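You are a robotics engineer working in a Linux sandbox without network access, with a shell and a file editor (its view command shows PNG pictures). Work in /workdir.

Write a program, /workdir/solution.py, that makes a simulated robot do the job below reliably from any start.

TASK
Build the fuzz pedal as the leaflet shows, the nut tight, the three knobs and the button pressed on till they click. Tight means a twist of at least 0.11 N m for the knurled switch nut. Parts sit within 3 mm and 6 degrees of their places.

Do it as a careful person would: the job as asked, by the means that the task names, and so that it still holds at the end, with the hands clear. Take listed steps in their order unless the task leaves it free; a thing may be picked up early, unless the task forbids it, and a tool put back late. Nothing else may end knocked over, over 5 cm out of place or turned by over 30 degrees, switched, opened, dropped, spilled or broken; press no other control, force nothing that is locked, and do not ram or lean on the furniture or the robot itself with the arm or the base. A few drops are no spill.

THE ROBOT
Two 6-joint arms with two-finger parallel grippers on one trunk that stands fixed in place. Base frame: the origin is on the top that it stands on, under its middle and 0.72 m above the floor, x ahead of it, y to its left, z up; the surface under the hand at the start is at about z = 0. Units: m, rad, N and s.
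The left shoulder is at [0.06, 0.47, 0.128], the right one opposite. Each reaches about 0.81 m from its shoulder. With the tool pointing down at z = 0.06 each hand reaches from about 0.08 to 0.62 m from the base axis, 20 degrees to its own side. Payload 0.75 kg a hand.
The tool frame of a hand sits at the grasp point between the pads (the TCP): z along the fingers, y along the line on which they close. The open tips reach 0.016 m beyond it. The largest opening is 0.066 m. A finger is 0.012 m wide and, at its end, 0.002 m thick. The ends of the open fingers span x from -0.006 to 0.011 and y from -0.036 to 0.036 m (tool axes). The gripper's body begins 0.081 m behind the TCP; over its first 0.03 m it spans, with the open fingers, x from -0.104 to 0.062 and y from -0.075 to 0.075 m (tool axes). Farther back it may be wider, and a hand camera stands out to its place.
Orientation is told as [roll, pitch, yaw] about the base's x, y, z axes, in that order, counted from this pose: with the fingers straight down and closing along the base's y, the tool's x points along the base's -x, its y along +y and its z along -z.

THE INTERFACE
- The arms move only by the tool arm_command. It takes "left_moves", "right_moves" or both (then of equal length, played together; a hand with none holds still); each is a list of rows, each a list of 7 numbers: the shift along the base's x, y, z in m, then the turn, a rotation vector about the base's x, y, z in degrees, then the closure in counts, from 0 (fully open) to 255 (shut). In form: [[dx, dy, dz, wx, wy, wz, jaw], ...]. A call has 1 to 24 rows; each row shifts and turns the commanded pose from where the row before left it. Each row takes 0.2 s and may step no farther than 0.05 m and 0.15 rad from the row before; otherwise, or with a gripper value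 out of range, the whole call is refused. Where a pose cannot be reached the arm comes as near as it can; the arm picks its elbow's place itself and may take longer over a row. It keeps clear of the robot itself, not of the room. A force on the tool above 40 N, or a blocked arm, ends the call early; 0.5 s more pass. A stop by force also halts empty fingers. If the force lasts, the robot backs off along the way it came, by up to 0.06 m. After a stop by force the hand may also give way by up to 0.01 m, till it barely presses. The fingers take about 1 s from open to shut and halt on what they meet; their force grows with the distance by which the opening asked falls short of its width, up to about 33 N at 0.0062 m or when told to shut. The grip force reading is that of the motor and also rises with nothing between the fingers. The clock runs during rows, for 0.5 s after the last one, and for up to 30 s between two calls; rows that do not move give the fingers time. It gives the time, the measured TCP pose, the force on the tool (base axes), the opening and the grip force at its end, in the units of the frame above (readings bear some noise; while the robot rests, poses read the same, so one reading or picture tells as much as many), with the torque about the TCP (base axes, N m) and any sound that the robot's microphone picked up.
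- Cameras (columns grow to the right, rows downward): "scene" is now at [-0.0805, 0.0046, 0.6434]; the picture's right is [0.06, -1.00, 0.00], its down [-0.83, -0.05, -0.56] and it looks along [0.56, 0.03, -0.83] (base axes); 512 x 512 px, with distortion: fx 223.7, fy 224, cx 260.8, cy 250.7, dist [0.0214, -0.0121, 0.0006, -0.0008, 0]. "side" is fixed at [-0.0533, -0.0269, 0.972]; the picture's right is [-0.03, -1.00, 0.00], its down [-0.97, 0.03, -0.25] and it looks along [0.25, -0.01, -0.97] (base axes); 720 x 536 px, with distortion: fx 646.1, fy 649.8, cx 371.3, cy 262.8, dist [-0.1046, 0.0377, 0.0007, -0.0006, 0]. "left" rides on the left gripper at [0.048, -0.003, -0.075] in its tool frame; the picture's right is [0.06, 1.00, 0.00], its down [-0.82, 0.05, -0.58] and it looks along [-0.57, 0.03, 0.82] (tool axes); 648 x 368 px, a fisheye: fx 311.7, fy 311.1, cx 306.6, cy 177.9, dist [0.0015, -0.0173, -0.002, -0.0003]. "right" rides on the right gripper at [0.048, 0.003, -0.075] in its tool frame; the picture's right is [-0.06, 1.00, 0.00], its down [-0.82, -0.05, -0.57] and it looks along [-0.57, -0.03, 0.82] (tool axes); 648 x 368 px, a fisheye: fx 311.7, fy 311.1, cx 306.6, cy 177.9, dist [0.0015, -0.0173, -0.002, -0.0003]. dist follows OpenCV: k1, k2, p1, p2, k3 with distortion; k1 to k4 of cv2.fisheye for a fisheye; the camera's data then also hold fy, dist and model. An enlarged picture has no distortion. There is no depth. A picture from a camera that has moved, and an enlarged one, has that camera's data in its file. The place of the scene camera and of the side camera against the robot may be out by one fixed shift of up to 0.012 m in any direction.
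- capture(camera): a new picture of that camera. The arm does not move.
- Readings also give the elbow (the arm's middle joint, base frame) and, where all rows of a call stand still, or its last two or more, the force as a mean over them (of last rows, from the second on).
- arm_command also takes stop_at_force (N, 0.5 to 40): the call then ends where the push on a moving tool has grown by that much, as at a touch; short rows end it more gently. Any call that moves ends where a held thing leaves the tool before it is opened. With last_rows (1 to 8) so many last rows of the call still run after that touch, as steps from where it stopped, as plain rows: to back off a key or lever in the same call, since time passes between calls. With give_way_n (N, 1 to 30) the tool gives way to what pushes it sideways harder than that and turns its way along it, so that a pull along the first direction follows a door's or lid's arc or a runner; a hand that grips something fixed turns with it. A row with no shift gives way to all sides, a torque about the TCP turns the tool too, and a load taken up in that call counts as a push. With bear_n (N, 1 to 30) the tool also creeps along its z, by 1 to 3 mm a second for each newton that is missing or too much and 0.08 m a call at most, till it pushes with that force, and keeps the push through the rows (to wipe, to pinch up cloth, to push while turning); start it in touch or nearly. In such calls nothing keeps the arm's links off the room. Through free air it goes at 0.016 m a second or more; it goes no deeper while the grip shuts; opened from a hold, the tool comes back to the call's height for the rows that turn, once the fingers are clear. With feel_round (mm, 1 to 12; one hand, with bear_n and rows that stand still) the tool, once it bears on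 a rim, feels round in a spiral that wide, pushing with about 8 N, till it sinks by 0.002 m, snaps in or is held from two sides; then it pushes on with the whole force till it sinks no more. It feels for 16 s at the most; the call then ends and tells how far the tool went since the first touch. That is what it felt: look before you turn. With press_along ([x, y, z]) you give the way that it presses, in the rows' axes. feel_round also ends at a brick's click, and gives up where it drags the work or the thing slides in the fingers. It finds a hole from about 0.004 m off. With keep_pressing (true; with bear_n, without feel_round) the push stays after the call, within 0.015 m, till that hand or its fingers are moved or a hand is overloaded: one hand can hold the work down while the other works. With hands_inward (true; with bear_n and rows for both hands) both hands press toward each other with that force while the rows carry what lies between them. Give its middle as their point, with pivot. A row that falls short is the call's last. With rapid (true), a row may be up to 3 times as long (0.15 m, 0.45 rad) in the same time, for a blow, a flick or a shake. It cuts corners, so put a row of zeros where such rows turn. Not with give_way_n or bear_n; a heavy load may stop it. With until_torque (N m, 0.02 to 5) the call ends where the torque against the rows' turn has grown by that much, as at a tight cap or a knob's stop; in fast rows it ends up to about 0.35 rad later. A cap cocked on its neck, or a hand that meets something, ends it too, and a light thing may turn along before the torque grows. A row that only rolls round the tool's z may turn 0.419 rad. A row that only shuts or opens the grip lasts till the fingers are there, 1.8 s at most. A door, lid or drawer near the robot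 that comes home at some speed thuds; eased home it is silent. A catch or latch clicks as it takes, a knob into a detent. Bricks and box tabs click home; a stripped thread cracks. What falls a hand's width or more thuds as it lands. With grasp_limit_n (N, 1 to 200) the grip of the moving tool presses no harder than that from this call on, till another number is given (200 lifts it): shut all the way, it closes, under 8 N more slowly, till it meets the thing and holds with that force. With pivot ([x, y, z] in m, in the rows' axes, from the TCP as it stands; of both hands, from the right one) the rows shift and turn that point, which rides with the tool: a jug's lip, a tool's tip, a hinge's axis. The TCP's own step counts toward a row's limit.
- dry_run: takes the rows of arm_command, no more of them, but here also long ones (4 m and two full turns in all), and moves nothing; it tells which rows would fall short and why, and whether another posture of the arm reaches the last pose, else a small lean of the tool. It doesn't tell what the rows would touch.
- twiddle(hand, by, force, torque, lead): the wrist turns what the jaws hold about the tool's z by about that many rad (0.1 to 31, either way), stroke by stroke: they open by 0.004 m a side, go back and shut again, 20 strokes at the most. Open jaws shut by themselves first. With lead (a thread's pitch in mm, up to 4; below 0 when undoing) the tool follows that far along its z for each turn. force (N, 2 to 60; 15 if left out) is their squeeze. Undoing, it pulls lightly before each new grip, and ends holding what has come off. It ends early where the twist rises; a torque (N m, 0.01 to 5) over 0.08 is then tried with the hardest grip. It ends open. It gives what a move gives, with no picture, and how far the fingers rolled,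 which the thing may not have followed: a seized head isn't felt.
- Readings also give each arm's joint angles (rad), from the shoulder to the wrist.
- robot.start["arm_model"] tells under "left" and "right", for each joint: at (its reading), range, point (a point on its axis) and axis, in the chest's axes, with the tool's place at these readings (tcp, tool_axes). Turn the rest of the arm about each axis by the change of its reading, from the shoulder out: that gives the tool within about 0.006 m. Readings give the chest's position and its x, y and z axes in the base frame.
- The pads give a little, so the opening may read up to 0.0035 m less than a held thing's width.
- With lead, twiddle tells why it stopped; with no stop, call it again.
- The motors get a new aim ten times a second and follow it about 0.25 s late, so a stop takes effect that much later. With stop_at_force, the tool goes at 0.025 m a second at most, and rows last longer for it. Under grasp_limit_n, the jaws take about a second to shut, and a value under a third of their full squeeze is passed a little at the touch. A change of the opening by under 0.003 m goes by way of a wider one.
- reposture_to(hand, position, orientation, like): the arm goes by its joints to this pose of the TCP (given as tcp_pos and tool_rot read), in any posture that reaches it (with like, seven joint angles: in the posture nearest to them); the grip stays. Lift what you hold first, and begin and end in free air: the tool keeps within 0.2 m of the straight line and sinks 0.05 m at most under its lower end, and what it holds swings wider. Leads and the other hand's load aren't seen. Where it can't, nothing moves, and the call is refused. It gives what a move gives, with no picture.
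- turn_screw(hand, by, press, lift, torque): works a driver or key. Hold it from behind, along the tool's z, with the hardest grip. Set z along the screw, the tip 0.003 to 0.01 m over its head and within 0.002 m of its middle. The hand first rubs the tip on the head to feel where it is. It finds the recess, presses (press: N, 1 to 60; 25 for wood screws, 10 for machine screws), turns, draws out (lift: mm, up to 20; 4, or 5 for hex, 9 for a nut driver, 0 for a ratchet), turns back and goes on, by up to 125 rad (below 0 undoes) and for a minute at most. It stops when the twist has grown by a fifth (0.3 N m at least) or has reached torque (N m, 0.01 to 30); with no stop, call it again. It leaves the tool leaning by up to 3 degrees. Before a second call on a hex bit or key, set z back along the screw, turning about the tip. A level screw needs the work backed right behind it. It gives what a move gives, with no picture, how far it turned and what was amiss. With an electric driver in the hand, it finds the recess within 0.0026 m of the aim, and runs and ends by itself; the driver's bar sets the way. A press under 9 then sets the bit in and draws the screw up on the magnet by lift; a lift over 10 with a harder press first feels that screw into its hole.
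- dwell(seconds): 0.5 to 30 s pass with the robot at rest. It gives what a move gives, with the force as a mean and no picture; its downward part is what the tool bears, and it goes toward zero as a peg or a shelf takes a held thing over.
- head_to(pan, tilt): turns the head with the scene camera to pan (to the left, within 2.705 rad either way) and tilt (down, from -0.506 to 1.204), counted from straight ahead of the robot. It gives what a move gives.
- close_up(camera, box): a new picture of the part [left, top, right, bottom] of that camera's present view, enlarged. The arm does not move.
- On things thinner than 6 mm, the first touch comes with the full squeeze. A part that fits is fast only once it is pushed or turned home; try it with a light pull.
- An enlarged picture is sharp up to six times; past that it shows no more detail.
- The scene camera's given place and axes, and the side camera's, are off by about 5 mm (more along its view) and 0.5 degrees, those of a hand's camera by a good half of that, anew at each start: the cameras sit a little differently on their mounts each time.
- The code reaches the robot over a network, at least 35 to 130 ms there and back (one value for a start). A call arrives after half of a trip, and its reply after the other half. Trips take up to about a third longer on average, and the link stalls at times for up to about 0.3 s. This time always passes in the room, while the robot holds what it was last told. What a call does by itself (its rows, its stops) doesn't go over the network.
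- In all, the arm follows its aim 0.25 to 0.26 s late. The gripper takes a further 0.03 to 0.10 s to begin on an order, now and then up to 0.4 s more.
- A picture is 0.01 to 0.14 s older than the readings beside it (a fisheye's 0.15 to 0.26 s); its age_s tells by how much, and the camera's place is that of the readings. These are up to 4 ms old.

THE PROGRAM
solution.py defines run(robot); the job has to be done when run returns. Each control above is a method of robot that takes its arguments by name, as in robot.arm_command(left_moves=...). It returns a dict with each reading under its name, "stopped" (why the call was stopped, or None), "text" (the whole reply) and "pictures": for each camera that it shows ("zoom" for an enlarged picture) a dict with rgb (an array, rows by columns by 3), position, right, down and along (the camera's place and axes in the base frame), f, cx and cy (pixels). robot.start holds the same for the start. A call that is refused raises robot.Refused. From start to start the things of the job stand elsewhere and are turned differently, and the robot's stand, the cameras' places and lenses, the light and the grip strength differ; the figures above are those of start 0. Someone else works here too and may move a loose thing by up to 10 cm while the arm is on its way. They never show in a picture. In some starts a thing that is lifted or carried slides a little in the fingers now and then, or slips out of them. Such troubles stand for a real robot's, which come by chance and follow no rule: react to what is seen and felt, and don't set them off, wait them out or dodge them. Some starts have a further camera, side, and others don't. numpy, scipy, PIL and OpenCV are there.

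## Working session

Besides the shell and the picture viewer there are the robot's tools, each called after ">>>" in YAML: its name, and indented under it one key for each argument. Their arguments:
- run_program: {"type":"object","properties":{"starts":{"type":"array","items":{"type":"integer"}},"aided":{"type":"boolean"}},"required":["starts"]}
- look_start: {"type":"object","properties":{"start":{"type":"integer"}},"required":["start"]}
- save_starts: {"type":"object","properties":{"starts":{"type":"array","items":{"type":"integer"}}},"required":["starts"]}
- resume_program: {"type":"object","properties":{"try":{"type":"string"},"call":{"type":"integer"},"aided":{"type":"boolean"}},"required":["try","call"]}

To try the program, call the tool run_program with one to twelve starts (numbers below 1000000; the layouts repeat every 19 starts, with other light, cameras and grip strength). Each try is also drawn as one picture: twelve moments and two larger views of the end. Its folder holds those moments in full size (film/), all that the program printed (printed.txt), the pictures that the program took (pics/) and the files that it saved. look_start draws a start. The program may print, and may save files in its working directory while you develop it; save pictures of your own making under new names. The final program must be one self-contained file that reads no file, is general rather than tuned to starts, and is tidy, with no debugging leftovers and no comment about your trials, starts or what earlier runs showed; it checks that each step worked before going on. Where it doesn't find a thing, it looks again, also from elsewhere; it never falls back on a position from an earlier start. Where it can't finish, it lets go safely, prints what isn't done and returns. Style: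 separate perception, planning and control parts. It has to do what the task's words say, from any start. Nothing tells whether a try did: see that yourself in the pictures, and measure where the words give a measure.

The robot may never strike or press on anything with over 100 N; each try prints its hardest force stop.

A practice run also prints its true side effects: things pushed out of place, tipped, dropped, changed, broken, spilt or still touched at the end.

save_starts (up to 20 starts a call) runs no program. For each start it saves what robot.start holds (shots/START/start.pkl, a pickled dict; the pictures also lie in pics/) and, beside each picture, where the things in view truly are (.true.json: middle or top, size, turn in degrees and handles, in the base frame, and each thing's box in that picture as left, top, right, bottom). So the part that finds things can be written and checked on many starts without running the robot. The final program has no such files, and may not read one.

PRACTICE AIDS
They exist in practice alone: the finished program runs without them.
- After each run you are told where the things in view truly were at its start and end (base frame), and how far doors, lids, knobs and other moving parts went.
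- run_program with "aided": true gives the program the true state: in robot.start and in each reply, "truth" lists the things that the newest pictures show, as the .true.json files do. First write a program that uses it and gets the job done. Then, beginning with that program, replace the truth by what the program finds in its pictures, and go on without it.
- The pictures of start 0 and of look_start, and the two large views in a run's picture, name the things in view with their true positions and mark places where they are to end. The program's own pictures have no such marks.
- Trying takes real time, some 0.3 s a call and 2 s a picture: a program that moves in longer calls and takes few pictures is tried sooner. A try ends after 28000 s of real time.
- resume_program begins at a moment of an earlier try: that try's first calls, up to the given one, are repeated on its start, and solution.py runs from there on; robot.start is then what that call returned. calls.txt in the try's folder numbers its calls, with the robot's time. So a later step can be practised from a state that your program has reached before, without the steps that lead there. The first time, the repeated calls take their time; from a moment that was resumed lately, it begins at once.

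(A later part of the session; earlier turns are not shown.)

```bash
cd /workdir; cat src/40_survey.py; cat src/45_eyes.py
```

```text
# ======================================================================================
# Perception: the table as the scene camera sees it
# ======================================================================================

# Redness, blueness and brightness against the green mat (logarithms), and how much each may differ.
COLOURS = {
    "mat": ((0, 0, -0.2), (0.06, 0.06, 0.6)),
    "tray": ((0.05, 0.19, 0), (0.04, 0.045, 0.3)),
    "base": ((0.15, 0.1, 0.15), (0.06, 0.045, 0.7)),
    "battery": ((0.22, -0.8, 0.35), (0.14, 0.4, 0.4)),
    "board": ((-0.37, -0.26, -0.7), (0.19, 0.17, 0.9)),
    "shell": ((0.68, -0.7, 0), (0.17, 0.25, 0.5)),
    "washer": ((0.11, 0.11, 0.5), (0.07, 0.06, 0.35)),
    "nut": ((0.14, 0.075, 0), (0.1, 0.045, 0.6)),
    "red": ((1.15, 0, -0.8), (0.3, 0.15, 0.6)),
    "cream": ((0.15, -0.04, 0.4), (0.08, 0.06, 0.3)),
    "blue": ((-0.22, 0.55, -0.3), (0.15, 0.15, 0.4)),
    "button": ((0.56, 0.8, -0.9), (0.15, 0.15, 0.8)),
}
PALE = ("base", "washer", "cream")
FEET = ("left foot", "right foot", "post's foot")


def tones(light):
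    return np.stack([light[..., 0] - light[..., 1], light[..., 2] - light[..., 1], light[..., 1]], -1)


def along_sight(camera, point, height):
    """The place at this height that shows in the camera where the point does."""
    eye = camera[:3, 3]
    return eye + (point - eye) * (eye[2] - height) / (eye[2] - point[2])


class TableMap:
    """Pictures laid flat on the table, in colours relative to the mat; rows run along x, columns along y."""

    CELL, LOW, SIZE, HEIGHT = 1.0 * MM, np.array([-0.07, -0.5]), (640, 1040), 8 * MM

    def __init__(self, views, camera):
        self.views, self.camera = views, camera
        cells = self.place(np.indices(self.SIZE).reshape(2, -1).T)
        in_camera = apply(inverse(camera), cells)
        light, inset = np.zeros((*self.SIZE, 3), np.float32), np.zeros(self.SIZE)
        for view in views:
            pixels = view.project(in_camera).reshape(*self.SIZE, 2).astype(np.float32)
            depth = np.minimum(pixels, view.size - 1 - pixels).min(2)
            colours = cv2.remap(np.log(view.rgb.astype(np.float32) + 10), pixels, None, cv2.INTER_LINEAR)
            light[depth > inset], inset = colours[depth > inset], np.maximum(inset, depth)
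        self.known = inset > 0
        light = cv2.GaussianBlur(light, (0, 0), 0.8)
        self.colour = self.against_mat(light)
        self.white = np.median((self.colour - tones(light))[self.known], 0)
        self.glaring = light.max(2) > np.log(190)

    def place(self, cells):
        cells = np.atleast_2d(cells)
        return np.c_[self.LOW + cells * self.CELL, np.full(len(cells), self.HEIGHT)]

    def cells(self, points):
        """Where points above the table show in the map."""
        eye = self.camera[:3, 3]
        flat = eye[:2] + (points[:, :2] - eye[:2]) * (eye[2] - self.HEIGHT) / (eye[2] - points[:, 2:])
        return (flat - self.LOW) / self.CELL

    def against_mat(self, light):
        """Redness, blueness and brightness (as logarithms) less those of the mat nearby."""
        colour = tones(light)
        coarse, known = colour[::4, ::4], self.known[::4, ::4]
        greenness = -coarse[..., :2].sum(2)
        usual = np.median(coarse[known & (greenness > np.percentile(greenness[known], 50))], 0)
        mat = np.broadcast_to(usual, coarse.shape)
        for tolerance, reach in (((0.07, 0.07, 0.6), 20), ((0.045, 0.045, 0.35), 12)):
            weight = cv2.erode((known & np.all(np.abs(coarse - mat) < tolerance, 2)).astype(np.float32), np.ones((3, 3)))
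            mat = ((cv2.GaussianBlur(coarse * weight[..., None], (0, 0), reach) + 1e-3 * mat)
                   / (cv2.GaussianBlur(weight, (0, 0), reach)[..., None] + 1e-3))
        return colour - cv2.resize(mat.astype(np.float32), self.SIZE[::-1])

    def likeness(self, name, leeway=1):
        """How well each cell suits a thing's colour; a pale thing that glares may be bleached to white."""
        usual, tolerance = np.float32(COLOURS[name])
        error = (self.colour - usual) / tolerance
        if name in PALE:
            bleach = (self.white - usual) / tolerance * np.float32([1, 1, 0])
            error -= (self.glaring * np.clip(error @ bleach / (bleach @ bleach + 1e-6), 0, 1))[..., None] * bleach
        like = self.known * np.exp(-0.25 * ((error / leeway) ** 2).sum(2) ** 2)
        return like if leeway == 1 else like * (1 - self.likeness("mat")) * (1 - self.likeness("tray"))

    def covered(self, shape, frame, rim=2):
        """The cells in which a thing shows, with a rim of so many cells."""
        mask = np.zeros(self.SIZE, np.uint8)
        for corners in shape.pieces:
            cells = self.cells(np.minimum(apply(frame, corners), (1, 1, 0.3)))
            cv2.fillConvexPoly(mask, cv2.convexHull(np.int32(cells[:, ::-1])), 1)
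        return cv2.dilate(mask, np.ones((2 * rim + 1,) * 2)) > 0

    def spots(self, name, free, leeway):
        """The likeliest places of a part, by colour and size, in the free cells: (likeness, point)."""
        like = self.likeness(name, leeway) * free
        size = np.ptp(PARTS[name].shape.corners(), axis=0)[:2].min() / self.CELL
        if name in LARGE:
            response = cv2.GaussianBlur(like, (0, 0), 0.3 * size)
        else:
            radius = np.hypot(*np.mgrid[-22:23, -22:23]) / (size / 2)
            body = (radius < 1) & (radius > 0.6 * (name in RINGS))
            rest = ~body & (np.abs(radius - 1.2) > 0.2) & (radius < 1.8)
            response = cv2.filter2D(like, -1, np.float32(body / body.sum() - rest / rest.sum()))
        peaks = np.argwhere((response == cv2.dilate(response, np.ones((25, 25)))) & (response > 0.08) & free)
        strengths = response[tuple(peaks.T)]
        return [(strengths[k], self.place(peaks[k])[0]) for k in np.argsort(-strengths)[:4]]

    def trays(self):
        """The middle, turn and size (mm) of each grey tray."""
        grey = cv2.morphologyEx(np.uint8(self.likeness("tray") > 0.4), cv2.MORPH_OPEN, np.ones((7, 7)))
        for outline in cv2.findContours(grey, cv2.RETR_EXTERNAL, cv2.CHAIN_APPROX_SIMPLE)[0]:
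            if cv2.contourArea(outline) > 5000:
                middle, size, turn = cv2.minAreaRect(outline[:, 0, ::-1].copy())
                yield self.place(np.array(middle))[0], turn * DEG, np.array(size) + 8

    def back_edge(self):
        """How far ahead the mat is free: up to the leaflets, or else as far as the map goes."""
        share = (self.likeness("mat") > 0.3)[:, 480:900].mean(1)
        covered = np.flatnonzero((share < 0.12) & (np.arange(len(share)) > 380))
        return self.place(np.array([covered[0] if len(covered) else len(share), 520]))[0]

    def view_of(self, point):
        """The picture that has the point farthest from its border."""
        seen = apply(inverse(self.camera), [point])
        return max(self.views, key=lambda view: np.minimum(view.project(seen), view.size - view.project(seen)).min())

    def raised(self, point, height):
        return along_sight(self.camera, point, height)


class Survey:
    """Finds things on the table, mainly with the scene camera, and enters them in the belief."""

    NAME = "scene camera"

    def __init__(self, robot, belief, mistaken=()):
        self.robot, self.belief = robot, belief
        robot.head_to(pan=0.0, tilt=1.1)
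        self.whole = View(robot.capture(camera="scene")["pictures"]["scene"])
        belief.place(self.NAME, None, self.whole.frame, spread(8 * MM, 0.5 * DEG))
        self.mistaken = list(mistaken)      # (name, place) of finds that a closer look did not bear out
        self.rough = set()                  # the parts that no hand's camera has seen yet

    def picture(self, points):
        """An enlarged picture that takes in these points."""
        pixels = self.whole.project(apply(inverse(self.whole.frame), points))
        box = np.clip([pixels.min(0), pixels.max(0)], 0, self.whole.size - 1)
        return View(self.robot.close_up(camera="scene", box=[int(edge) for edge in box.ravel()])["pictures"]["zoom"])

    def table_map(self):
        views = [self.picture([(x, y + side, 0) for x in xs for side in (-0.17, 0.17)])
                 for xs in ((-0.06, 0.3), (0.22, 0.6)) for y in (-0.33, -0.1, 0.13, 0.36)]
        return TableMap(views, self.belief.pose(self.NAME))

    def enter(self, name, shape, frame, covariance, camera, height_doubt):
        """Enter a thing as seen from a camera, whose errors it shares; its distance follows from its height."""
        seen = inverse(self.belief.pose(camera)) @ frame
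        sight = np.r_[unit(seen[:3, :3].T @ seen[:3, 3]), 0, 0, 0]
        self.belief.shapes[name] = shape
        self.belief.place(name, camera, seen, covariance + 0.1 ** 2 * np.outer(sight, sight))
        self.belief.attach(name, None)
        self.belief.observe_height(name, frame, height_doubt)

    def furnish(self, table):
        """Enter what stays where it is: the trays, the leaflets and the microphone."""
        close = spread(1 * MM, 0.01 * DEG)
        for k, (middle, turn, size) in enumerate(table.trays()):
            self.enter(f"tray {k}", tray_shape(*size), pose(middle * (1, 1, 0), rot(turn * EZ)), close, self.NAME, 1 * MM)
        edge = table.raised(table.back_edge(), 0.0)
        self.enter("leaflets", leaflet_shape(), pose(edge), close, self.NAME, 1 * MM)
        self.find_microphone([edge[0] - 0.03], 14)

    def find_microphone(self, distances, margin, least=-1):
        """Enter the microphone, which hangs about this far ahead, with so many millimetres of room round it."""
        view = self.picture([(x + more, y, z) for x in distances for more in (-0.07, 0.03)
                             for y in (-0.35, 0.35) for z in (0.15, 0.4)])
        camera, shape = self.belief.pose(self.NAME), microphone_shape()
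        tried = [slide(view, shape, inverse(camera) @ pose((x, y, 0)), 0.035 * view.f / 0.6, 0)
                 for x in distances for y in np.arange(-0.32, 0.33, 0.04)]
        score, seen = max(tried, key=lambda entry: entry[0])
        if score > least:
            spot = along_sight(camera, apply(camera @ seen, shape.middle()), shape.middle()[2]) * (1, 1, 0)
            spot[0] -= np.clip(spot[0] - max(distances), 0.012, 0.04)       # its distance is unsure, and nearer is safer
            keep_out = pillar((24 + margin, 226 - margin, 480))
            self.enter("microphone", keep_out, pose(spot), spread(1 * MM, 0.01 * DEG), self.NAME, 1 * MM)

    def floor_under(self, table, point, name):
        """The height of what a part lies on if it shows at this point of the map: mat, tray or shell."""
        heights = np.arange(40, 0, -1) * MM
        sight = np.array([table.raised(point, height) for height in heights])
        inside = [shape.distance(apply(inverse(self.belief.pose(other)), sight)) < 0.5 * MM
                  for other, shape in self.belief.shapes.items()
                  if other.startswith("tray") or (other == "shell" and name in SMALL)]
        return max([0.0, *heights[np.any(inside, 0)]]) if inside else 0.0

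    def free_cells(self, table, name, taken):
        """Where the map can show this part rather than one of the things named."""
        free = np.ones(table.SIZE, bool)
        for other in (*FEET, "leaflets", *taken):
            if other != name and other in self.belief.shapes:
                rim = 16 if other in FEET and name in SMALL else 2
                free &= ~table.covered(self.belief.shapes[other], self.belief.pose(other), rim)
        return free

    def mistakes_at(self, name, point):
        return sum(other == name and np.hypot(*(place - point)[:2]) < 0.025 for other, place in self.mistaken)

    def fit_at(self, table, name, point):
        """The best fit of a part's edges at a spot of the map, however it is turned there."""
        shape, view, back = plain_shape(name), table.view_of(point), inverse(table.camera)
        floor = self.floor_under(table, point, name) * (0.5 if name in LARGE else 2 if name == "washer" else 1)
        shows_at = {"base": 5 * MM, "board": 5 * MM}.get(name, 1.5 * shape.middle()[2])
        frame = pose(table.raised(point, floor + shows_at) * (1, 1, 0) + floor * EZ)
        tilt = {"base": 0.5, "shell": 4}.get(name, 7)
        covariance = spread(3 * MM, np.array([tilt, tilt, 3]) * DEG)
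        if name in LARGE:
            candidates = [back @ turned for turned in spun(frame, range(0, 360, 8))]
            fit = best_of(view, shape, candidates, 0.3 * np.ptp(shape.corners(), axis=0).max(), covariance)
        else:
            fit = locate(view, shape, back @ frame, covariance, keep=1)
        found = table.camera @ fit.seen if name in LARGE or fit.score > 0.5 else frame
        if name in (*SMALL, "battery"):     # its tilt cannot be told from so far away
            found = pose(apply(found, shape.middle()) - shape.middle(), rot(yaw_of(found) * EZ))
        return fit.score, pose(table.raised(found[:3, 3], floor), found[:3, :3])

    def find(self, table, name, taken, leeway=1):
        """The pose at which the map shows a part, or None."""
        spots = table.spots(name, self.free_cells(table, name, taken), leeway)
        strongest = max((strength for strength, point in spots if not self.mistakes_at(name, point)), default=0)
        best = (0.6, None)
        for strength, point in spots:
            if strength > 0.5 * strongest or name in SMALL:
                score, frame = self.fit_at(table, name, point)
                raised = name == "washer" and frame[2, 3] > 0       # a flat washer is laid out where fingers can take it
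                merit = score + strength * (1 + raised) if name in SMALL else 1.5 * score + 0.3 * strength
                best = max(best, (merit - 0.55 * self.mistakes_at(name, frame[:3, 3]), frame), key=lambda entry: entry[0])
        return best[1]

    def update(self, table, camera=NAME):
        """Enter the loose parts and the pedal wherever they are not yet known to be."""
        belief = self.belief
        pedal = belief.riders("base")
        placed = [name for name in belief.shapes if belief.parent[name] in ("base", *HANDS)]
        for name in (*LARGE, *SMALL):
            shows = "shell" if name == "base" and "shell" in pedal else name
            if name in placed:
                continue
            taken = [other for other in (LARGE if name in LARGE else PARTS)
                     if not (name == "base" and other in ("base", *pedal)) and belief.parent.get(other) not in HANDS]
            frame = self.find(table, shows, taken)
            if frame is None and name not in belief.shapes:
                frame = self.find(table, shows, [other for other in taken if other not in LARGE])
            if frame is None and name not in belief.shapes:
                frame = self.find(table, shows, taken, leeway=2.5)
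            if frame is not None:
                if name == "base":
                    frame = levelled(frame if shows == name else frame @ inverse(belief.local[shows]))
                if name not in belief.shapes or np.hypot(*(belief.pose(name) - frame)[:2, 3]) > 0.015:
                    tilt = 1 if name == "base" else 8
                    covariance = spread(3.5 * MM, np.array([tilt, tilt, 4]) * DEG)
                    self.enter(name, plain_shape(name), frame, covariance, camera, 4 * MM)
                    self.rough.add(name)


# ======================================================================================
# Perception: looking with a hand's camera
# ======================================================================================

class HandCamera:
    """Takes enlarged pictures from one hand and works what they show into the belief."""

    def __init__(self, robot, belief, hand):
        picture = robot.start["pictures"][hand]
        self.robot, self.belief, self.hand, self.name = robot, belief, hand, hand + " camera"
        self.f, self.centre = picture["f"], np.array([picture["cx"], picture["cy"]])
        self.size = np.array(picture["rgb"].shape[1::-1])
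        self.mount = inverse(read_pose(robot.start, hand)) @ camera_frame(picture)
        self.finger_sightings = 0
        belief.place(self.name, hand, self.mount, spread(3.5 * MM, 0.35 * DEG))

    def pixels(self, points):
        """Where points of the camera frame lie in the whole fisheye picture."""
        aside = np.linalg.norm(points[:, :2], axis=1, keepdims=True)
        return self.centre + self.f * np.arctan2(aside, points[:, 2:]) * unit(points[:, :2])

    def snap(self, name):
        """A picture of as much of the thing as can be in sight, wherever it may be."""
        seen = self.belief.pose(name, self.name)
        points = self.belief.shapes[name].edges(inverse(seen)[:3, 3])[0]
        for shape, frame, margin in self.blockers(name):
            back = inverse(frame)
            open_view = ~shape.hides(apply(back @ seen, points), back[:3, 3], margin - 1.5 * MM)
            points = points[open_view] if open_view.sum() > 10 else points
        doubt = np.sqrt(np.linalg.eigvalsh(self.belief.doubt(name, self.name)[:3, :3])[-1])
        return self.picture(apply(seen, points), 3 * doubt)

    def picture(self, points, slack):
        """An enlarged picture of points of the camera frame, with this much room round them."""
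        spots, slack = self.pixels(points), 8 + self.f * slack / np.linalg.norm(points.mean(0))
        limits = np.maximum(self.centre - 210, 0), np.minimum(self.centre + 210, self.size - 1)
        low, high = np.clip(spots.min(0) - slack, *limits), np.clip(spots.max(0) + slack, *limits)
        half = np.maximum((high - low) / 2, 55)
        middle = np.clip((low + high) / 2, half, self.size - half - 1)
        return self.close_up([*(middle - half), *(middle + half)])

    def close_up(self, box):
        view = View(self.robot.close_up(camera=self.hand, box=[int(edge) for edge in box])["pictures"]["zoom"])
        chain = self.belief.chains[self.hand]
        angles = chain.solve(view.frame @ inverse(self.mount), self.belief.angles[self.hand])
        if angles is not None:
            self.belief.arm_moved(self.hand, angles)
        return view

    def blockers(self, name):
        """What may stand between the camera and the thing."""
        found = []
        place = self.belief.pose(name)[:3, 3]
        for other, shape in self.belief.shapes.items():
            if other != name and (other in PARTS or other == self.hand) and (name, other) != ("switch", "base"):
                if np.linalg.norm(self.belief.pose(other)[:3, 3] - place) < 0.2:
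                    touching = {self.belief.parent[other], other} & {self.belief.parent[name], name} - {None}
                    margin = 0.8 * MM if other == self.hand else -0.2 * MM if touching else 1.0 * MM
                    found.append((shape, self.belief.pose(other, self.name), margin))
        return found

    def fit(self, view, name, change=pose()):
        """The thing's best fit in the view, sought round where it is believed to be, or round a changed pose."""
        slopes = carried_over(change)
        covariance = 1.5 * slopes @ self.belief.doubt(name, self.name) @ slopes.T + spread(0.2 * MM, 0.3 * DEG)
        prior = self.belief.pose(name, self.name) @ change
        return locate(view, self.belief.shapes[name], prior, covariance, self.blockers(name))

    def fit_level(self, view, name):
        """The best fit of a part that stands level, as most do."""
        frame, covariance = self.belief.pose(name), spread(0.2 * MM, np.array([1.5, 1.5, 4]) * DEG)
        covariance[:3, :3] += 1.5 * self.belief.doubt(name, self.name)[:3, :3]
        prior = inverse(self.belief.pose(self.name)) @ shifted(levelled(frame), frame[2, 3] * EZ)
        return locate(view, self.belief.shapes[name], prior, covariance, self.blockers(name))

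    def take_in(self, name, fit):
        """Work a fit into the belief, allowing for the model's own errors."""
        sight = fit.seen[:3, :3].T @ fit.seen[:3, 3]
        floor = spread(0.06 * MM, 0.15 * DEG)
        floor[:3, :3] += np.outer(sight, sight) * 0.003 ** 2
        information = fit.information @ np.linalg.inv(np.eye(6) + floor @ fit.information)
        self.belief.observe(name, self.name, fit.seen, information)

    def surprise(self, name, fit):
        """The squared distance, in standard deviations, of a fit from what was believed."""
        error = offset(self.belief.pose(name, self.name), fit.seen)
        doubt = self.belief.doubt(name, self.name) + spread(0.25 * MM, 0.3 * DEG)
        return error @ np.linalg.solve(np.eye(6) + fit.information @ doubt, fit.information @ error)

    def in_sight(self, name):
        """Whether enough of a thing's edges should show for a fit."""
        seen = self.belief.pose(name, self.name)
        points, _, weights = self.belief.shapes[name].edges(inverse(seen)[:3, 3])
        open_view = ~self.belief.shapes[name].hides(points, inverse(seen)[:3, 3], -0.12 * MM)
        for shape, frame, margin in self.blockers(name):
            open_view &= ~shape.hides(apply(inverse(frame) @ seen, points), inverse(frame)[:3, 3], margin)
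        return weights[open_view].sum() > 18

    def look(self, name, slacks=(spread(0, 0),), loose=None):
        """Measure a thing; returns whether it was seen.

        The thing, or the frame `loose` that it rides on, may have moved since the last look:
        `slacks` are covariances of such a move, tried in turn.
        """
        for slack in slacks if self.in_sight(name) else ():
            self.belief.loosen(loose or name, slack)
            view = self.snap(name)
            fit = self.fit(view, name)
            if name in SHAFTS and self.shows_top(fit) and self.find_pointer(view, name, fit.seen):
                fit = self.fit(view, name)      # a knob may turn by more than a fit of its edges follows
            if fit.score > 0.5 and fit.support > 12 and self.surprise(name, fit) < 40:
                self.take_in(name, fit)
                return True
            self.belief.loosen(loose or name, -slack)
        return False

    def turn_of(self, name):
        """By how much a thing has turned about the upright since the last look; the belief stays as it is."""
        slack = spread(4 * MM, np.array([2, 2, 8]) * DEG)
        self.belief.loosen(name, slack)
        fit = self.fit(self.snap(name), name)
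        self.belief.loosen(name, -slack)
        return abs(yaw_of(inverse(self.belief.pose(name, self.name)) @ fit.seen)) if fit.score > 0.5 else np.inf

    def find_among(self, name, candidates, loose=None):
        """Find a thing that has moved far, near one of these poses; the frame `loose`, if given, has slid with it."""
        belief, shape = self.belief, self.belief.shapes[name]
        candidates = [inverse(belief.pose(self.name)) @ frame for frame in candidates]
        view = self.picture(np.vstack([apply(seen, shape.corners()) for seen in candidates]), 0.004)
        fit = best_of(view, shape, candidates, 0.008, spread(2 * MM, 5 * DEG), self.blockers(name))
        if fit.score < 0.6:
            return False
        between = belief.pose(name, loose or name)
        move = between @ inverse(belief.pose(name, self.name)) @ fit.seen @ inverse(between)
        belief.restate(loose or name, levelled(move) if loose else move)
        return self.look(name, [sliding(3) if loose else spread(1.5 * MM, 4 * DEG)], loose)

    def find_fingers(self):
        """Learn how the camera sits on the hand from the open fingers in its picture."""
        fit = self.fit(self.close_up([*(self.centre - 160), *(self.centre + 160)]), self.hand)
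        if fit.score > 0.7:
            self.belief.observe(self.hand, self.name, fit.seen, fit.information)
            self.finger_sightings += 1

    def any_way_round(self, view, name):
        """The best fit of a part near its believed place, whichever side it lies on and however it is turned."""
        shape, frame = self.belief.shapes[name], self.belief.pose(name)
        under = pose((*apply(frame, shape.middle())[:2], apply(frame, shape.corners())[:, 2].min().clip(0)))
        back, covariance, fits = inverse(self.belief.pose(self.name)), spread(4 * MM, 7 * DEG), []
        reach = 0.008 + 2 * np.sqrt(np.trace(self.belief.doubt(name, self.name)[:3, :3]) / 3)
        for lying in (laid(name, EZ), *tumbled_poses(name)):
            turns = (0,) if name in SMALL and abs(lying[2, 2]) > 0.9 else range(0, 360, 12)
            candidates = [back @ turned @ lying for turned in spun(under, turns)]
            fits.append(best_of(view, shape, candidates, reach, covariance, self.blockers(name), 2 if fits else 5))
        return max(fits, key=lambda fit: fit.merit)

    def colour_of(self, view, name, seen):
        """The knob or button whose hue a fitted part has, against that of the whole picture."""
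        shape = self.belief.shapes[name]
        points = shape.middle() + 0.92 * (shape.samples[None, :, :3] - shape.middle())
        usual = np.median(tones(np.log(view.rgb[::8, ::8] + 10.0)), (0, 1))
        hues = tones(np.log(colours_at(view, seen, points) + 10))[0] - usual
        errors = np.array([np.linalg.norm((hues - COLOURS[other][0])[:, :2], axis=1) for other in CLICKING])
        votes = np.bincount(errors.argmin(0), minlength=len(CLICKING))
        return CLICKING[np.argmax(votes * [0.25 if other in PALE else 1 for other in CLICKING])]     # glare pales any colour

    def recognise(self, name):
        """A first look at a part: whether it is there, and which way round it lies."""
        belief = self.belief
        belief.shapes[name] = plain_shape(name)
        view = self.snap(name)
        other = self.fit(view, name, spun(pose(), [180])[0]) if name in LARGE else self.fit_level(view, name)
        fit = max(self.fit(view, name), other, key=lambda fit: fit.merit)
        if fit.score < 0.72:
            belief.loosen(name, sliding(6))
            wider = self.snap(name)
            other = self.any_way_round(wider, name)
            if other.score > 0.6 and other.merit > fit.merit + 5:
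                fit, view = other, wider
        if fit.score < 0.5 or (name in CLICKING and self.colour_of(view, name, fit.seen) != name):
            return False
        self.turn_over(name, (inverse(belief.pose(name, self.name)) @ fit.seen)[:3, :3])
        self.allow_for_move(name, fit)
        self.take_in(name, fit)
        if name in SMALL and tilt_of(belief.pose(name)) > (90 if name in RINGS else 135) * DEG:
            self.turn_over(name, rot(np.pi * EX))       # the outline is the same either way up
        if name in CLICKING and tilt_of(belief.pose(name)) < 45 * DEG:
            seen = belief.pose(name, self.name)
            if self.shows_bore(view, seen) if name == "button" else not self.find_pointer(view, name, seen):
                self.turn_over(name, rot(np.pi * EX))   # it stands on its head
        return True

    def allow_for_move(self, name, fit):
        """Put a part that is found far from its believed place down to a move, rather than to the arm's errors."""
        shift = np.linalg.norm((self.belief.pose(name, self.name) - fit.seen)[:3, 3])
        excess = max(shift ** 2 / 3 - np.trace(self.belief.doubt(name, self.name)[:3, :3]) / 2, 0)
        tilt = 0 if name == "base" else 5
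        self.belief.loosen(name, spread(np.sqrt(excess + (2 * MM) ** 2), np.array([tilt, tilt, 5]) * DEG))

    def turn_over(self, name, turn):
        middle = self.belief.shapes[name].middle()
        self.belief.restate(name, pose(middle - turn @ middle, turn))

    def shows_bore(self, view, seen):
        """Whether the button has a hole in its upper end."""
        shape = Shape(0.5)
        shape.ring(0, 0, 10.8, 4.3)
        return refine(view, shape, seen, seen, spread(0.8 * MM, 0.1 * DEG), self.blockers("button")).score > 0.22

    def shows_top(self, fit):
        """Whether a fitted part stands about upright with its top in view."""
        upright = tilt_of(self.belief.pose(self.name) @ fit.seen) < 45 * DEG
        return fit.score > 0.4 and upright and unit(fit.seen[:3, 3]) @ fit.seen[:3, 2] < -0.25

    def find_pointer(self, view, name, seen):
        """Give an upright knob its turn, from a pose that fits its outline; returns whether its top shows a pointer."""
        turn, clarity = pointer_turn(view, seen)
        if clarity > 0.06:
            turn += yaw_of(inverse(self.belief.pose(name, self.name)) @ seen)
            self.belief.restate(name, pose(rotation=rot(turn * EZ)))
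            self.belief.shapes[name] = PARTS[name].shape
        return clarity > 0.06
```

```bash
cd /workdir; cat src/60_grasps.py; echo ------; diff keep/src_048/60_grasps.py src/60_grasps.py; diff keep/src_048/25_parts.py src/25_parts.py; diff keep/src_048/80_steps.py src/80_steps.py; diff keep/src_048/40_survey.py src/40_survey.py; diff keep/src_048/45_eyes.py src/45_eyes.py
```

```text
# ======================================================================================
# Planning: grasps and places
# ======================================================================================

LEANS = (0, *(side * lean for lean in (10, 20, 30, 45, 57, 66, 75, 90, 105, 120, 135, 150) for side in (1, -1)), 180)
TUMBLED = 60 * DEG      # a part that is tilted by more lies on its side or its head


@dataclass
class Goal:
    frame: np.ndarray       # a pose in which to set a part down
    cost: float = 0.0
    is_seat: bool = False


@dataclass
class Grasp:
    hand: str
    tool: np.ndarray        # the tool's pose in the part's frame
    width: float            # of the part between the pads (mm)
    opening: float          # of the fingers on the way in (mm)
    cost: float


def backed(tool, distance):
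    return tool @ pose((0, 0, -distance))


def gripping_pose(grip, turn, lean):
    return pose(np.array(grip.centre) * MM, rot(turn * DEG * EZ) @ DOWN @ rot(lean * DEG * EY)) @ pose(-PADS)


def fits_round(name, in_part, opening):
    """Whether the open hand, at this pose in a part's frame, is clear of the part."""
    balls = hand_balls(opening)
    return np.all(PARTS[name].shape.distance(apply(in_part, balls[:, :3])) > balls[:, 3])


def lean_cost(tool):
    return (np.arccos(np.clip(-tool[2, 2], -1, 1)) / (20 * DEG)) ** 2


def stance_cost(room, chain, tool, opening, lift):
    """How awkward it is to stand at this tool pose and to leave it by `lift`; inf where it cannot be."""
    raised = chain.posture(shifted(tool, lift))
    angles = None if raised is None else chain.posture(tool, raised)
    if angles is None:
        return np.inf
    gap = min(room.arm_gap(chain, posture, hand_balls(opening)) for posture in (angles, (angles + raised) / 2, raised))
    if gap < -1.5 * MM:
        return np.inf
    return (lean_cost(tool) + (max(1.5 - angles[2], 0) / 0.25) ** 2 + (max(6 * MM - gap, 0) / (2.5 * MM)) ** 2
            + 12 * (gap < 1 * MM) + 0.05 * angles[5] ** 2 + 10 * max(abs(angles[5]) - 2.5, 0))


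def choose_stance(belief, tools, opening, handicaps, without=()):
    """The cost, hand and tool pose of the handiest stance among these; `handicaps` gives a cost for each hand."""
    room = Room(belief, without)
    options = [(handicap + stance_cost(room, belief.true_chain(hand), tool, opening, 0.03 * EZ), hand, tool)
               for hand, handicap in handicaps.items() for tool in tools]
    return min(options, key=lambda entry: entry[0])


def lookouts(point):
    """Tool poses from which the hand's camera has a point in the middle of its picture."""
    return [backed(pose(point, rot(turn * DEG * EZ) @ DOWN @ rot(lean * DEG * EY)), 0.085)
            for turn in range(0, 360, 45) for lean in (0, 25, -25)]


def choose_goal(room, chain, in_part, width, goals, known, limit=np.inf):
    """The cost of the handiest goal for a part that is held so, and that goal; `known` keeps the stances tried."""
    best = (limit, None)
    for goal in goals:
        tool = goal.frame @ in_part
        if goal.cost + lean_cost(tool) < best[0] and lean_cost(tool) < (3 if goal.is_seat else 8):
            key = (id(chain), width, *np.round(tool[:3].ravel(), 4) + 0.0)
            if key not in known:
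                known[key] = stance_cost(room, chain, tool, min(width + 5, FULL_OPENING), 0.06 * EZ)
            best = min(best, (goal.cost + known[key], goal), key=lambda entry: entry[0])
    return best


def choose_grasp(belief, name, goals, handicaps, failed):
    """The handiest grasp that both takes the part from where it lies and sets it at one of the goals, or None.

    `handicaps` gives a cost for each hand; `failed` lists the grasps of this part that went wrong.
    """
    lying, room, known = belief.pose(name), Room(belief, [name]), {}
    chains = {hand: belief.true_chain(hand) for hand in handicaps}
    best = Grasp(None, None, 0, 0, 50)
    for lean, hand, grip in itertools.product(LEANS, handicaps, PARTS[name].grips):
        for turn in grip.turns:
            in_part = gripping_pose(grip, turn, lean)
            tool = lying @ in_part
            if lean_cost(tool) > 8:
                continue
            least = min(goal.cost + lean_cost(goal.frame @ in_part) for goal in goals)
            failures = sum(other.hand == hand and np.abs(other.tool - in_part).max() < 0.4 for other in failed)
            extra = handicaps[hand] + grip.cost + 3 * failures
            for spare, cost in ((14, extra), (8, extra + 1), (5, extra + 4)):
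                opening = min(grip.width + spare, FULL_OPENING)
                if cost + lean_cost(tool) + least < best.cost and fits_round(name, in_part, opening):
                    cost += stance_cost(room, chains[hand], tool, opening, -0.05 * tool[:3, 2])
                    setting, goal = choose_goal(room, chains[hand], in_part, grip.width, goals, known, best.cost - cost)
                    if goal is not None:
                        best = Grasp(hand, in_part, grip.width, opening, cost + setting)
    return best if best.hand else None


def place_cost(belief, room, name, frame):
    """How poor a place this is for a part (far from a shoulder, near the post, hemmed in), and its clearance."""
    worked_at = (SWITCH, SHAFTS["red"], SHAFTS["cream"]) if name == "base" else [(0, 0)]
    spots = apply(frame, np.array([(x, y, 0) for x, y in worked_at]) * MM)
    near, far = sorted(np.hypot(*(spots - chain.points[0])[:, :2].T).max() for chain in belief.chains.values())
    if name == "base":      # what only the far hand reaches can be passed across by way of the mat
        far = min(far, 0.585)
    from_post = np.hypot(*spots[:, :2].T) - (0.18, 0.15, 0.15)[:len(spots)]
    headroom = room.gap(pose(), np.array([(*spot[:2], 0.2, radius) for spot, radius in zip(spots, (0.11, 0.08, 0.08))]))
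    gap = room.gap(frame, load_balls(PARTS[name].shape, pose()))
    shortfalls = ((near - 0.52) / 0.02, (far - 0.52) / 0.02, -from_post.min() / 0.012,
                  (0.01 - headroom) / 0.01, (0.028 - gap) / 0.009)
    return (np.maximum(shortfalls, 0) ** 2).sum(), gap


def free_places(belief, name, count):
    """The best places on the open mat where the hands can get at a part, as goals."""
    room, goals = Room(belief, [name, *belief.riders(name)]), []
    turns = range(0, 360, 30) if name == "base" else (0, 45, 90, 135) if name in LARGE else (0,)
    for x, y in itertools.product(np.arange(0.125, 0.37, 0.015), np.arange(-0.18, 0.181, 0.015)):
        if room.gap(pose((x, y, 0)), np.zeros((1, 4))) > 0.015:
            for frame in spun(pose((x, y, 0)), turns):
                cost, gap = place_cost(belief, room, name, frame)
                goals.append(Goal(frame, cost + 5 * np.hypot(x - 0.2, y) + 100 * (gap < 7 * MM)))
    return sorted(goals, key=lambda goal: goal.cost)[:count]


def regrip_goals(belief, name):
    """Poses on the mat in which to set a part down for a new grip: upright or, if it has tumbled, on the way there."""
    up, tilt = belief.pose(name)[2, :3], tilt_of(belief.pose(name))
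    places = free_places(belief, name, 2)
    if tilt < TUMBLED:
        turns = range(0, 360, 180 if name in LARGE else 45)
        return [Goal(frame, 7 + place.cost) for place in places for frame in spun(place.frame, turns)]
    stages = [(pose(), range(0, 360, 45), 7), (laid(name, up), (0,), 22)]      # with its top toward an arm, that arm can right it
    if tilt > 135 * DEG:
        sides = [side for side in tumbled_poses(name) if tilt_of(side) < 135 * DEG]
        stages += [(side, (0, 30, -30), 12) for side in (sides if name in LARGE else spun(sides[0], range(0, 360, 15)))]
    elif name in LARGE:         # let go with one edge on the mat, it settles flat
        stages += [(laid(name, unit(0.36 * unit(up * (1, 1, 0)) + EZ)), range(0, 360, 45), 9)]
    room, balls, goals = Room(belief, [name]), load_balls(PARTS[name].shape, pose()), []
    for place, chain, (stage, turns, cost) in itertools.product(places, belief.chains.values(), stages):
        x, y, _ = chain.points[0] - place.frame[:3, 3]
        frames = [turned @ stage for turned in spun(pose(place.frame[:3, 3], rot(np.arctan2(y, x) * EZ)), turns)]
        goals += [Goal(frame, cost + place.cost + 100 * (room.gap(frame, balls) < 4 * MM)) for frame in frames]
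    return goals


------
5c5,6
< LEANS = (0, 10, -10, 20, -20, 30, -30, 45, -45, 135, -135)
---
> LEANS = (0, *(side * lean for lean in (10, 20, 30, 45, 57, 66, 75, 90, 105, 120, 135, 150) for side in (1, -1)), 180)
> TUMBLED = 60 * DEG      # a part that is tilted by more lies on its side or its head
31a33,38
> def fits_round(name, in_part, opening):
>     """Whether the open hand, at this pose in a part's frame, is clear of the part."""
>     balls = hand_balls(opening)
>     return np.all(PARTS[name].shape.distance(apply(in_part, balls[:, :3])) > balls[:, 3])
> 
> 
87a95,96
>             if lean_cost(tool) > 8:
>                 continue
92,93c101,102
<                 if cost + lean_cost(tool) + least < best.cost and lean_cost(tool) < 8:
<                     opening = min(grip.width + spare, FULL_OPENING)
---
>                 opening = min(grip.width + spare, FULL_OPENING)
>                 if cost + lean_cost(tool) + least < best.cost and fits_round(name, in_part, opening):
125a135,155
> 
> 
> def regrip_goals(belief, name):
>     """Poses on the mat in which to set a part down for a new grip: upright or, if it has tumbled, on the way there."""
>     up, tilt = belief.pose(name)[2, :3], tilt_of(belief.pose(name))
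>     places = free_places(belief, name, 2)
>     if tilt < TUMBLED:
>         turns = range(0, 360, 180 if name in LARGE else 45)
>         return [Goal(frame, 7 + place.cost) for place in places for frame in spun(place.frame, turns)]
>     stages = [(pose(), range(0, 360, 45), 7), (laid(name, up), (0,), 22)]      # with its top toward an arm, that arm can right it
>     if tilt > 135 * DEG:
>         sides = [side for side in tumbled_poses(name) if tilt_of(side) < 135 * DEG]
>         stages += [(side, (0, 30, -30), 12) for side in (sides if name in LARGE else spun(sides[0], range(0, 360, 15)))]
>     elif name in LARGE:         # let go with one edge on the mat, it settles flat
>         stages += [(laid(name, unit(0.36 * unit(up * (1, 1, 0)) + EZ)), range(0, 360, 45), 9)]
>     room, balls, goals = Room(belief, [name]), load_balls(PARTS[name].shape, pose()), []
>     for place, chain, (stage, turns, cost) in itertools.product(places, belief.chains.values(), stages):
>         x, y, _ = chain.points[0] - place.frame[:3, 3]
>         frames = [turned @ stage for turned in spun(pose(place.frame[:3, 3], rot(np.arctan2(y, x) * EZ)), turns)]
>         goals += [Goal(frame, cost + place.cost + 100 * (room.gap(frame, balls) < 4 * MM)) for frame in frames]
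>     return goals
168c168,169
<     "base": Part("base", base_shape(), [Grip((*SWITCH, 21), 17.6, (0, 180)), Grip((*SWITCH, 21), 17.6, (90, 270), 4)]),
---
>     "base": Part("base", base_shape(), [Grip((*SWITCH, 21), 17.6, (0, 180)), Grip((*SWITCH, 21), 17.6, (90, 270), 4),
>                                         Grip((0, -15, 2), 57.2, (90, 270), 8)]),
171c172,173
<     "board": Part("circuit board", board_shape(), [Grip((0, 10, 13), 47.6, (90, 270)), Grip((0, -15, 15), 16, (90, 270), 3)],
---
>     "board": Part("circuit board", board_shape(), [Grip((0, 10, 13), 47.6, (90, 270)), Grip((0, -15, 15), 16, (90, 270), 3),
>                                                    *(Grip((x, 10, 14), 16, (0, 180), 8) for x in (-16, 16))],
184a187,188
> LARGE = ("shell", "base", "board", "battery")
> SMALL = ("button", "red", "blue", "washer", "cream", "nut")
219,223c223,239
< def resting(name, roll):
<     """A part's pose on a level floor, with its middle over the origin, rolled over by so many degrees."""
<     shape = PARTS[name].shape
<     frame = pose(rotation=rot(roll * DEG * (EY if name == "shell" else EX)))
<     return shifted(frame, -np.r_[apply(frame, shape.middle())[:2], apply(frame, shape.corners())[:, 2].min()])
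---
> def laid(name, up):
>     """A part's pose on a level floor with this direction of it upward, its middle over the origin and its top toward x."""
>     shape, ahead = PARTS[name].shape, EZ if abs(up[2]) < 0.99 else EY
>     left = unit(np.cross(up, ahead))
>     frame = pose(rotation=np.array([np.cross(left, up), left, up]))
>     return shifted(frame, -np.r_[apply(frame, shape.middle())[:2], apply(frame, np.vstack(shape.pieces))[:, 2].min()])
> 
> 
> @functools.lru_cache
> def tumbled_poses(name):
>     """The poses in which a part may lie after a fall: on its head, then on each of its sides."""
>     points = np.vstack(PARTS[name].shape.pieces)
>     faces = ConvexHull(points).equations
>     weight = np.r_[points.mean(0) * (1, 1, 0.6), 1]       # roughly where its weight sits
>     nearness = faces[:, :3] / -(faces @ weight)[:, None]
>     ways = (EZ, EY, -EY, EX, -EX) if name in LARGE else (EZ, EY)
>     return [laid(name, -faces[np.argmax(nearness @ way), :3]) for way in ways]
291,292d290
<         if name == "base":
<             return free_places(self.belief, name, 12)
293a292,293
>         if name == "base" and tilt < TUMBLED:
>             return free_places(self.belief, name, 12)
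298,306c298,299
<             goals += [Goal(frame, 0, True) for frame in spun(seat, range(0, 360, 15) if any_turn else (0,))]
<         for place in free_places(self.belief, name, 2):
<             turned = spun(place.frame, range(0, 360, 180 if name in LARGE else 45))
<             goals += [Goal(frame, 7 + place.cost) for frame in turned]
<             if tilt > 110 * DEG:        # it is turned back in two goes, by way of its side
<                 on_side = resting(name, 90)
<                 sides = [on_side, resting(name, -90)] if name in LARGE else spun(on_side, range(0, 360, 45))
<                 goals += [Goal(frame @ side, 12 + place.cost) for frame in turned for side in sides]
<         return goals
---
>             goals = [Goal(frame, 0, True) for frame in spun(seat, range(0, 360, 15) if any_turn else (0,))]
>         return goals + regrip_goals(self.belief, name)
20,21d19
< LARGE = ("shell", "base", "board", "battery")
< SMALL = ("button", "red", "blue", "washer", "cream", "nut")
151,154c151,154
<         for roll in (0,) if name == "base" else (0, 90, 180, -90):
<             turns = (0,) if name in SMALL and roll % 180 == 0 else range(0, 360, 12)
<             candidates = [back @ turned @ resting(name, roll) for turned in spun(under, turns)]
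<             fits.append(best_of(view, shape, candidates, reach, covariance, self.blockers(name), 2 if roll else 5))
---
>         for lying in (laid(name, EZ), *tumbled_poses(name)):
>             turns = (0,) if name in SMALL and abs(lying[2, 2]) > 0.9 else range(0, 360, 12)
>             candidates = [back @ turned @ lying for turned in spun(under, turns)]
>             fits.append(best_of(view, shape, candidates, reach, covariance, self.blockers(name), 2 if fits else 5))
```

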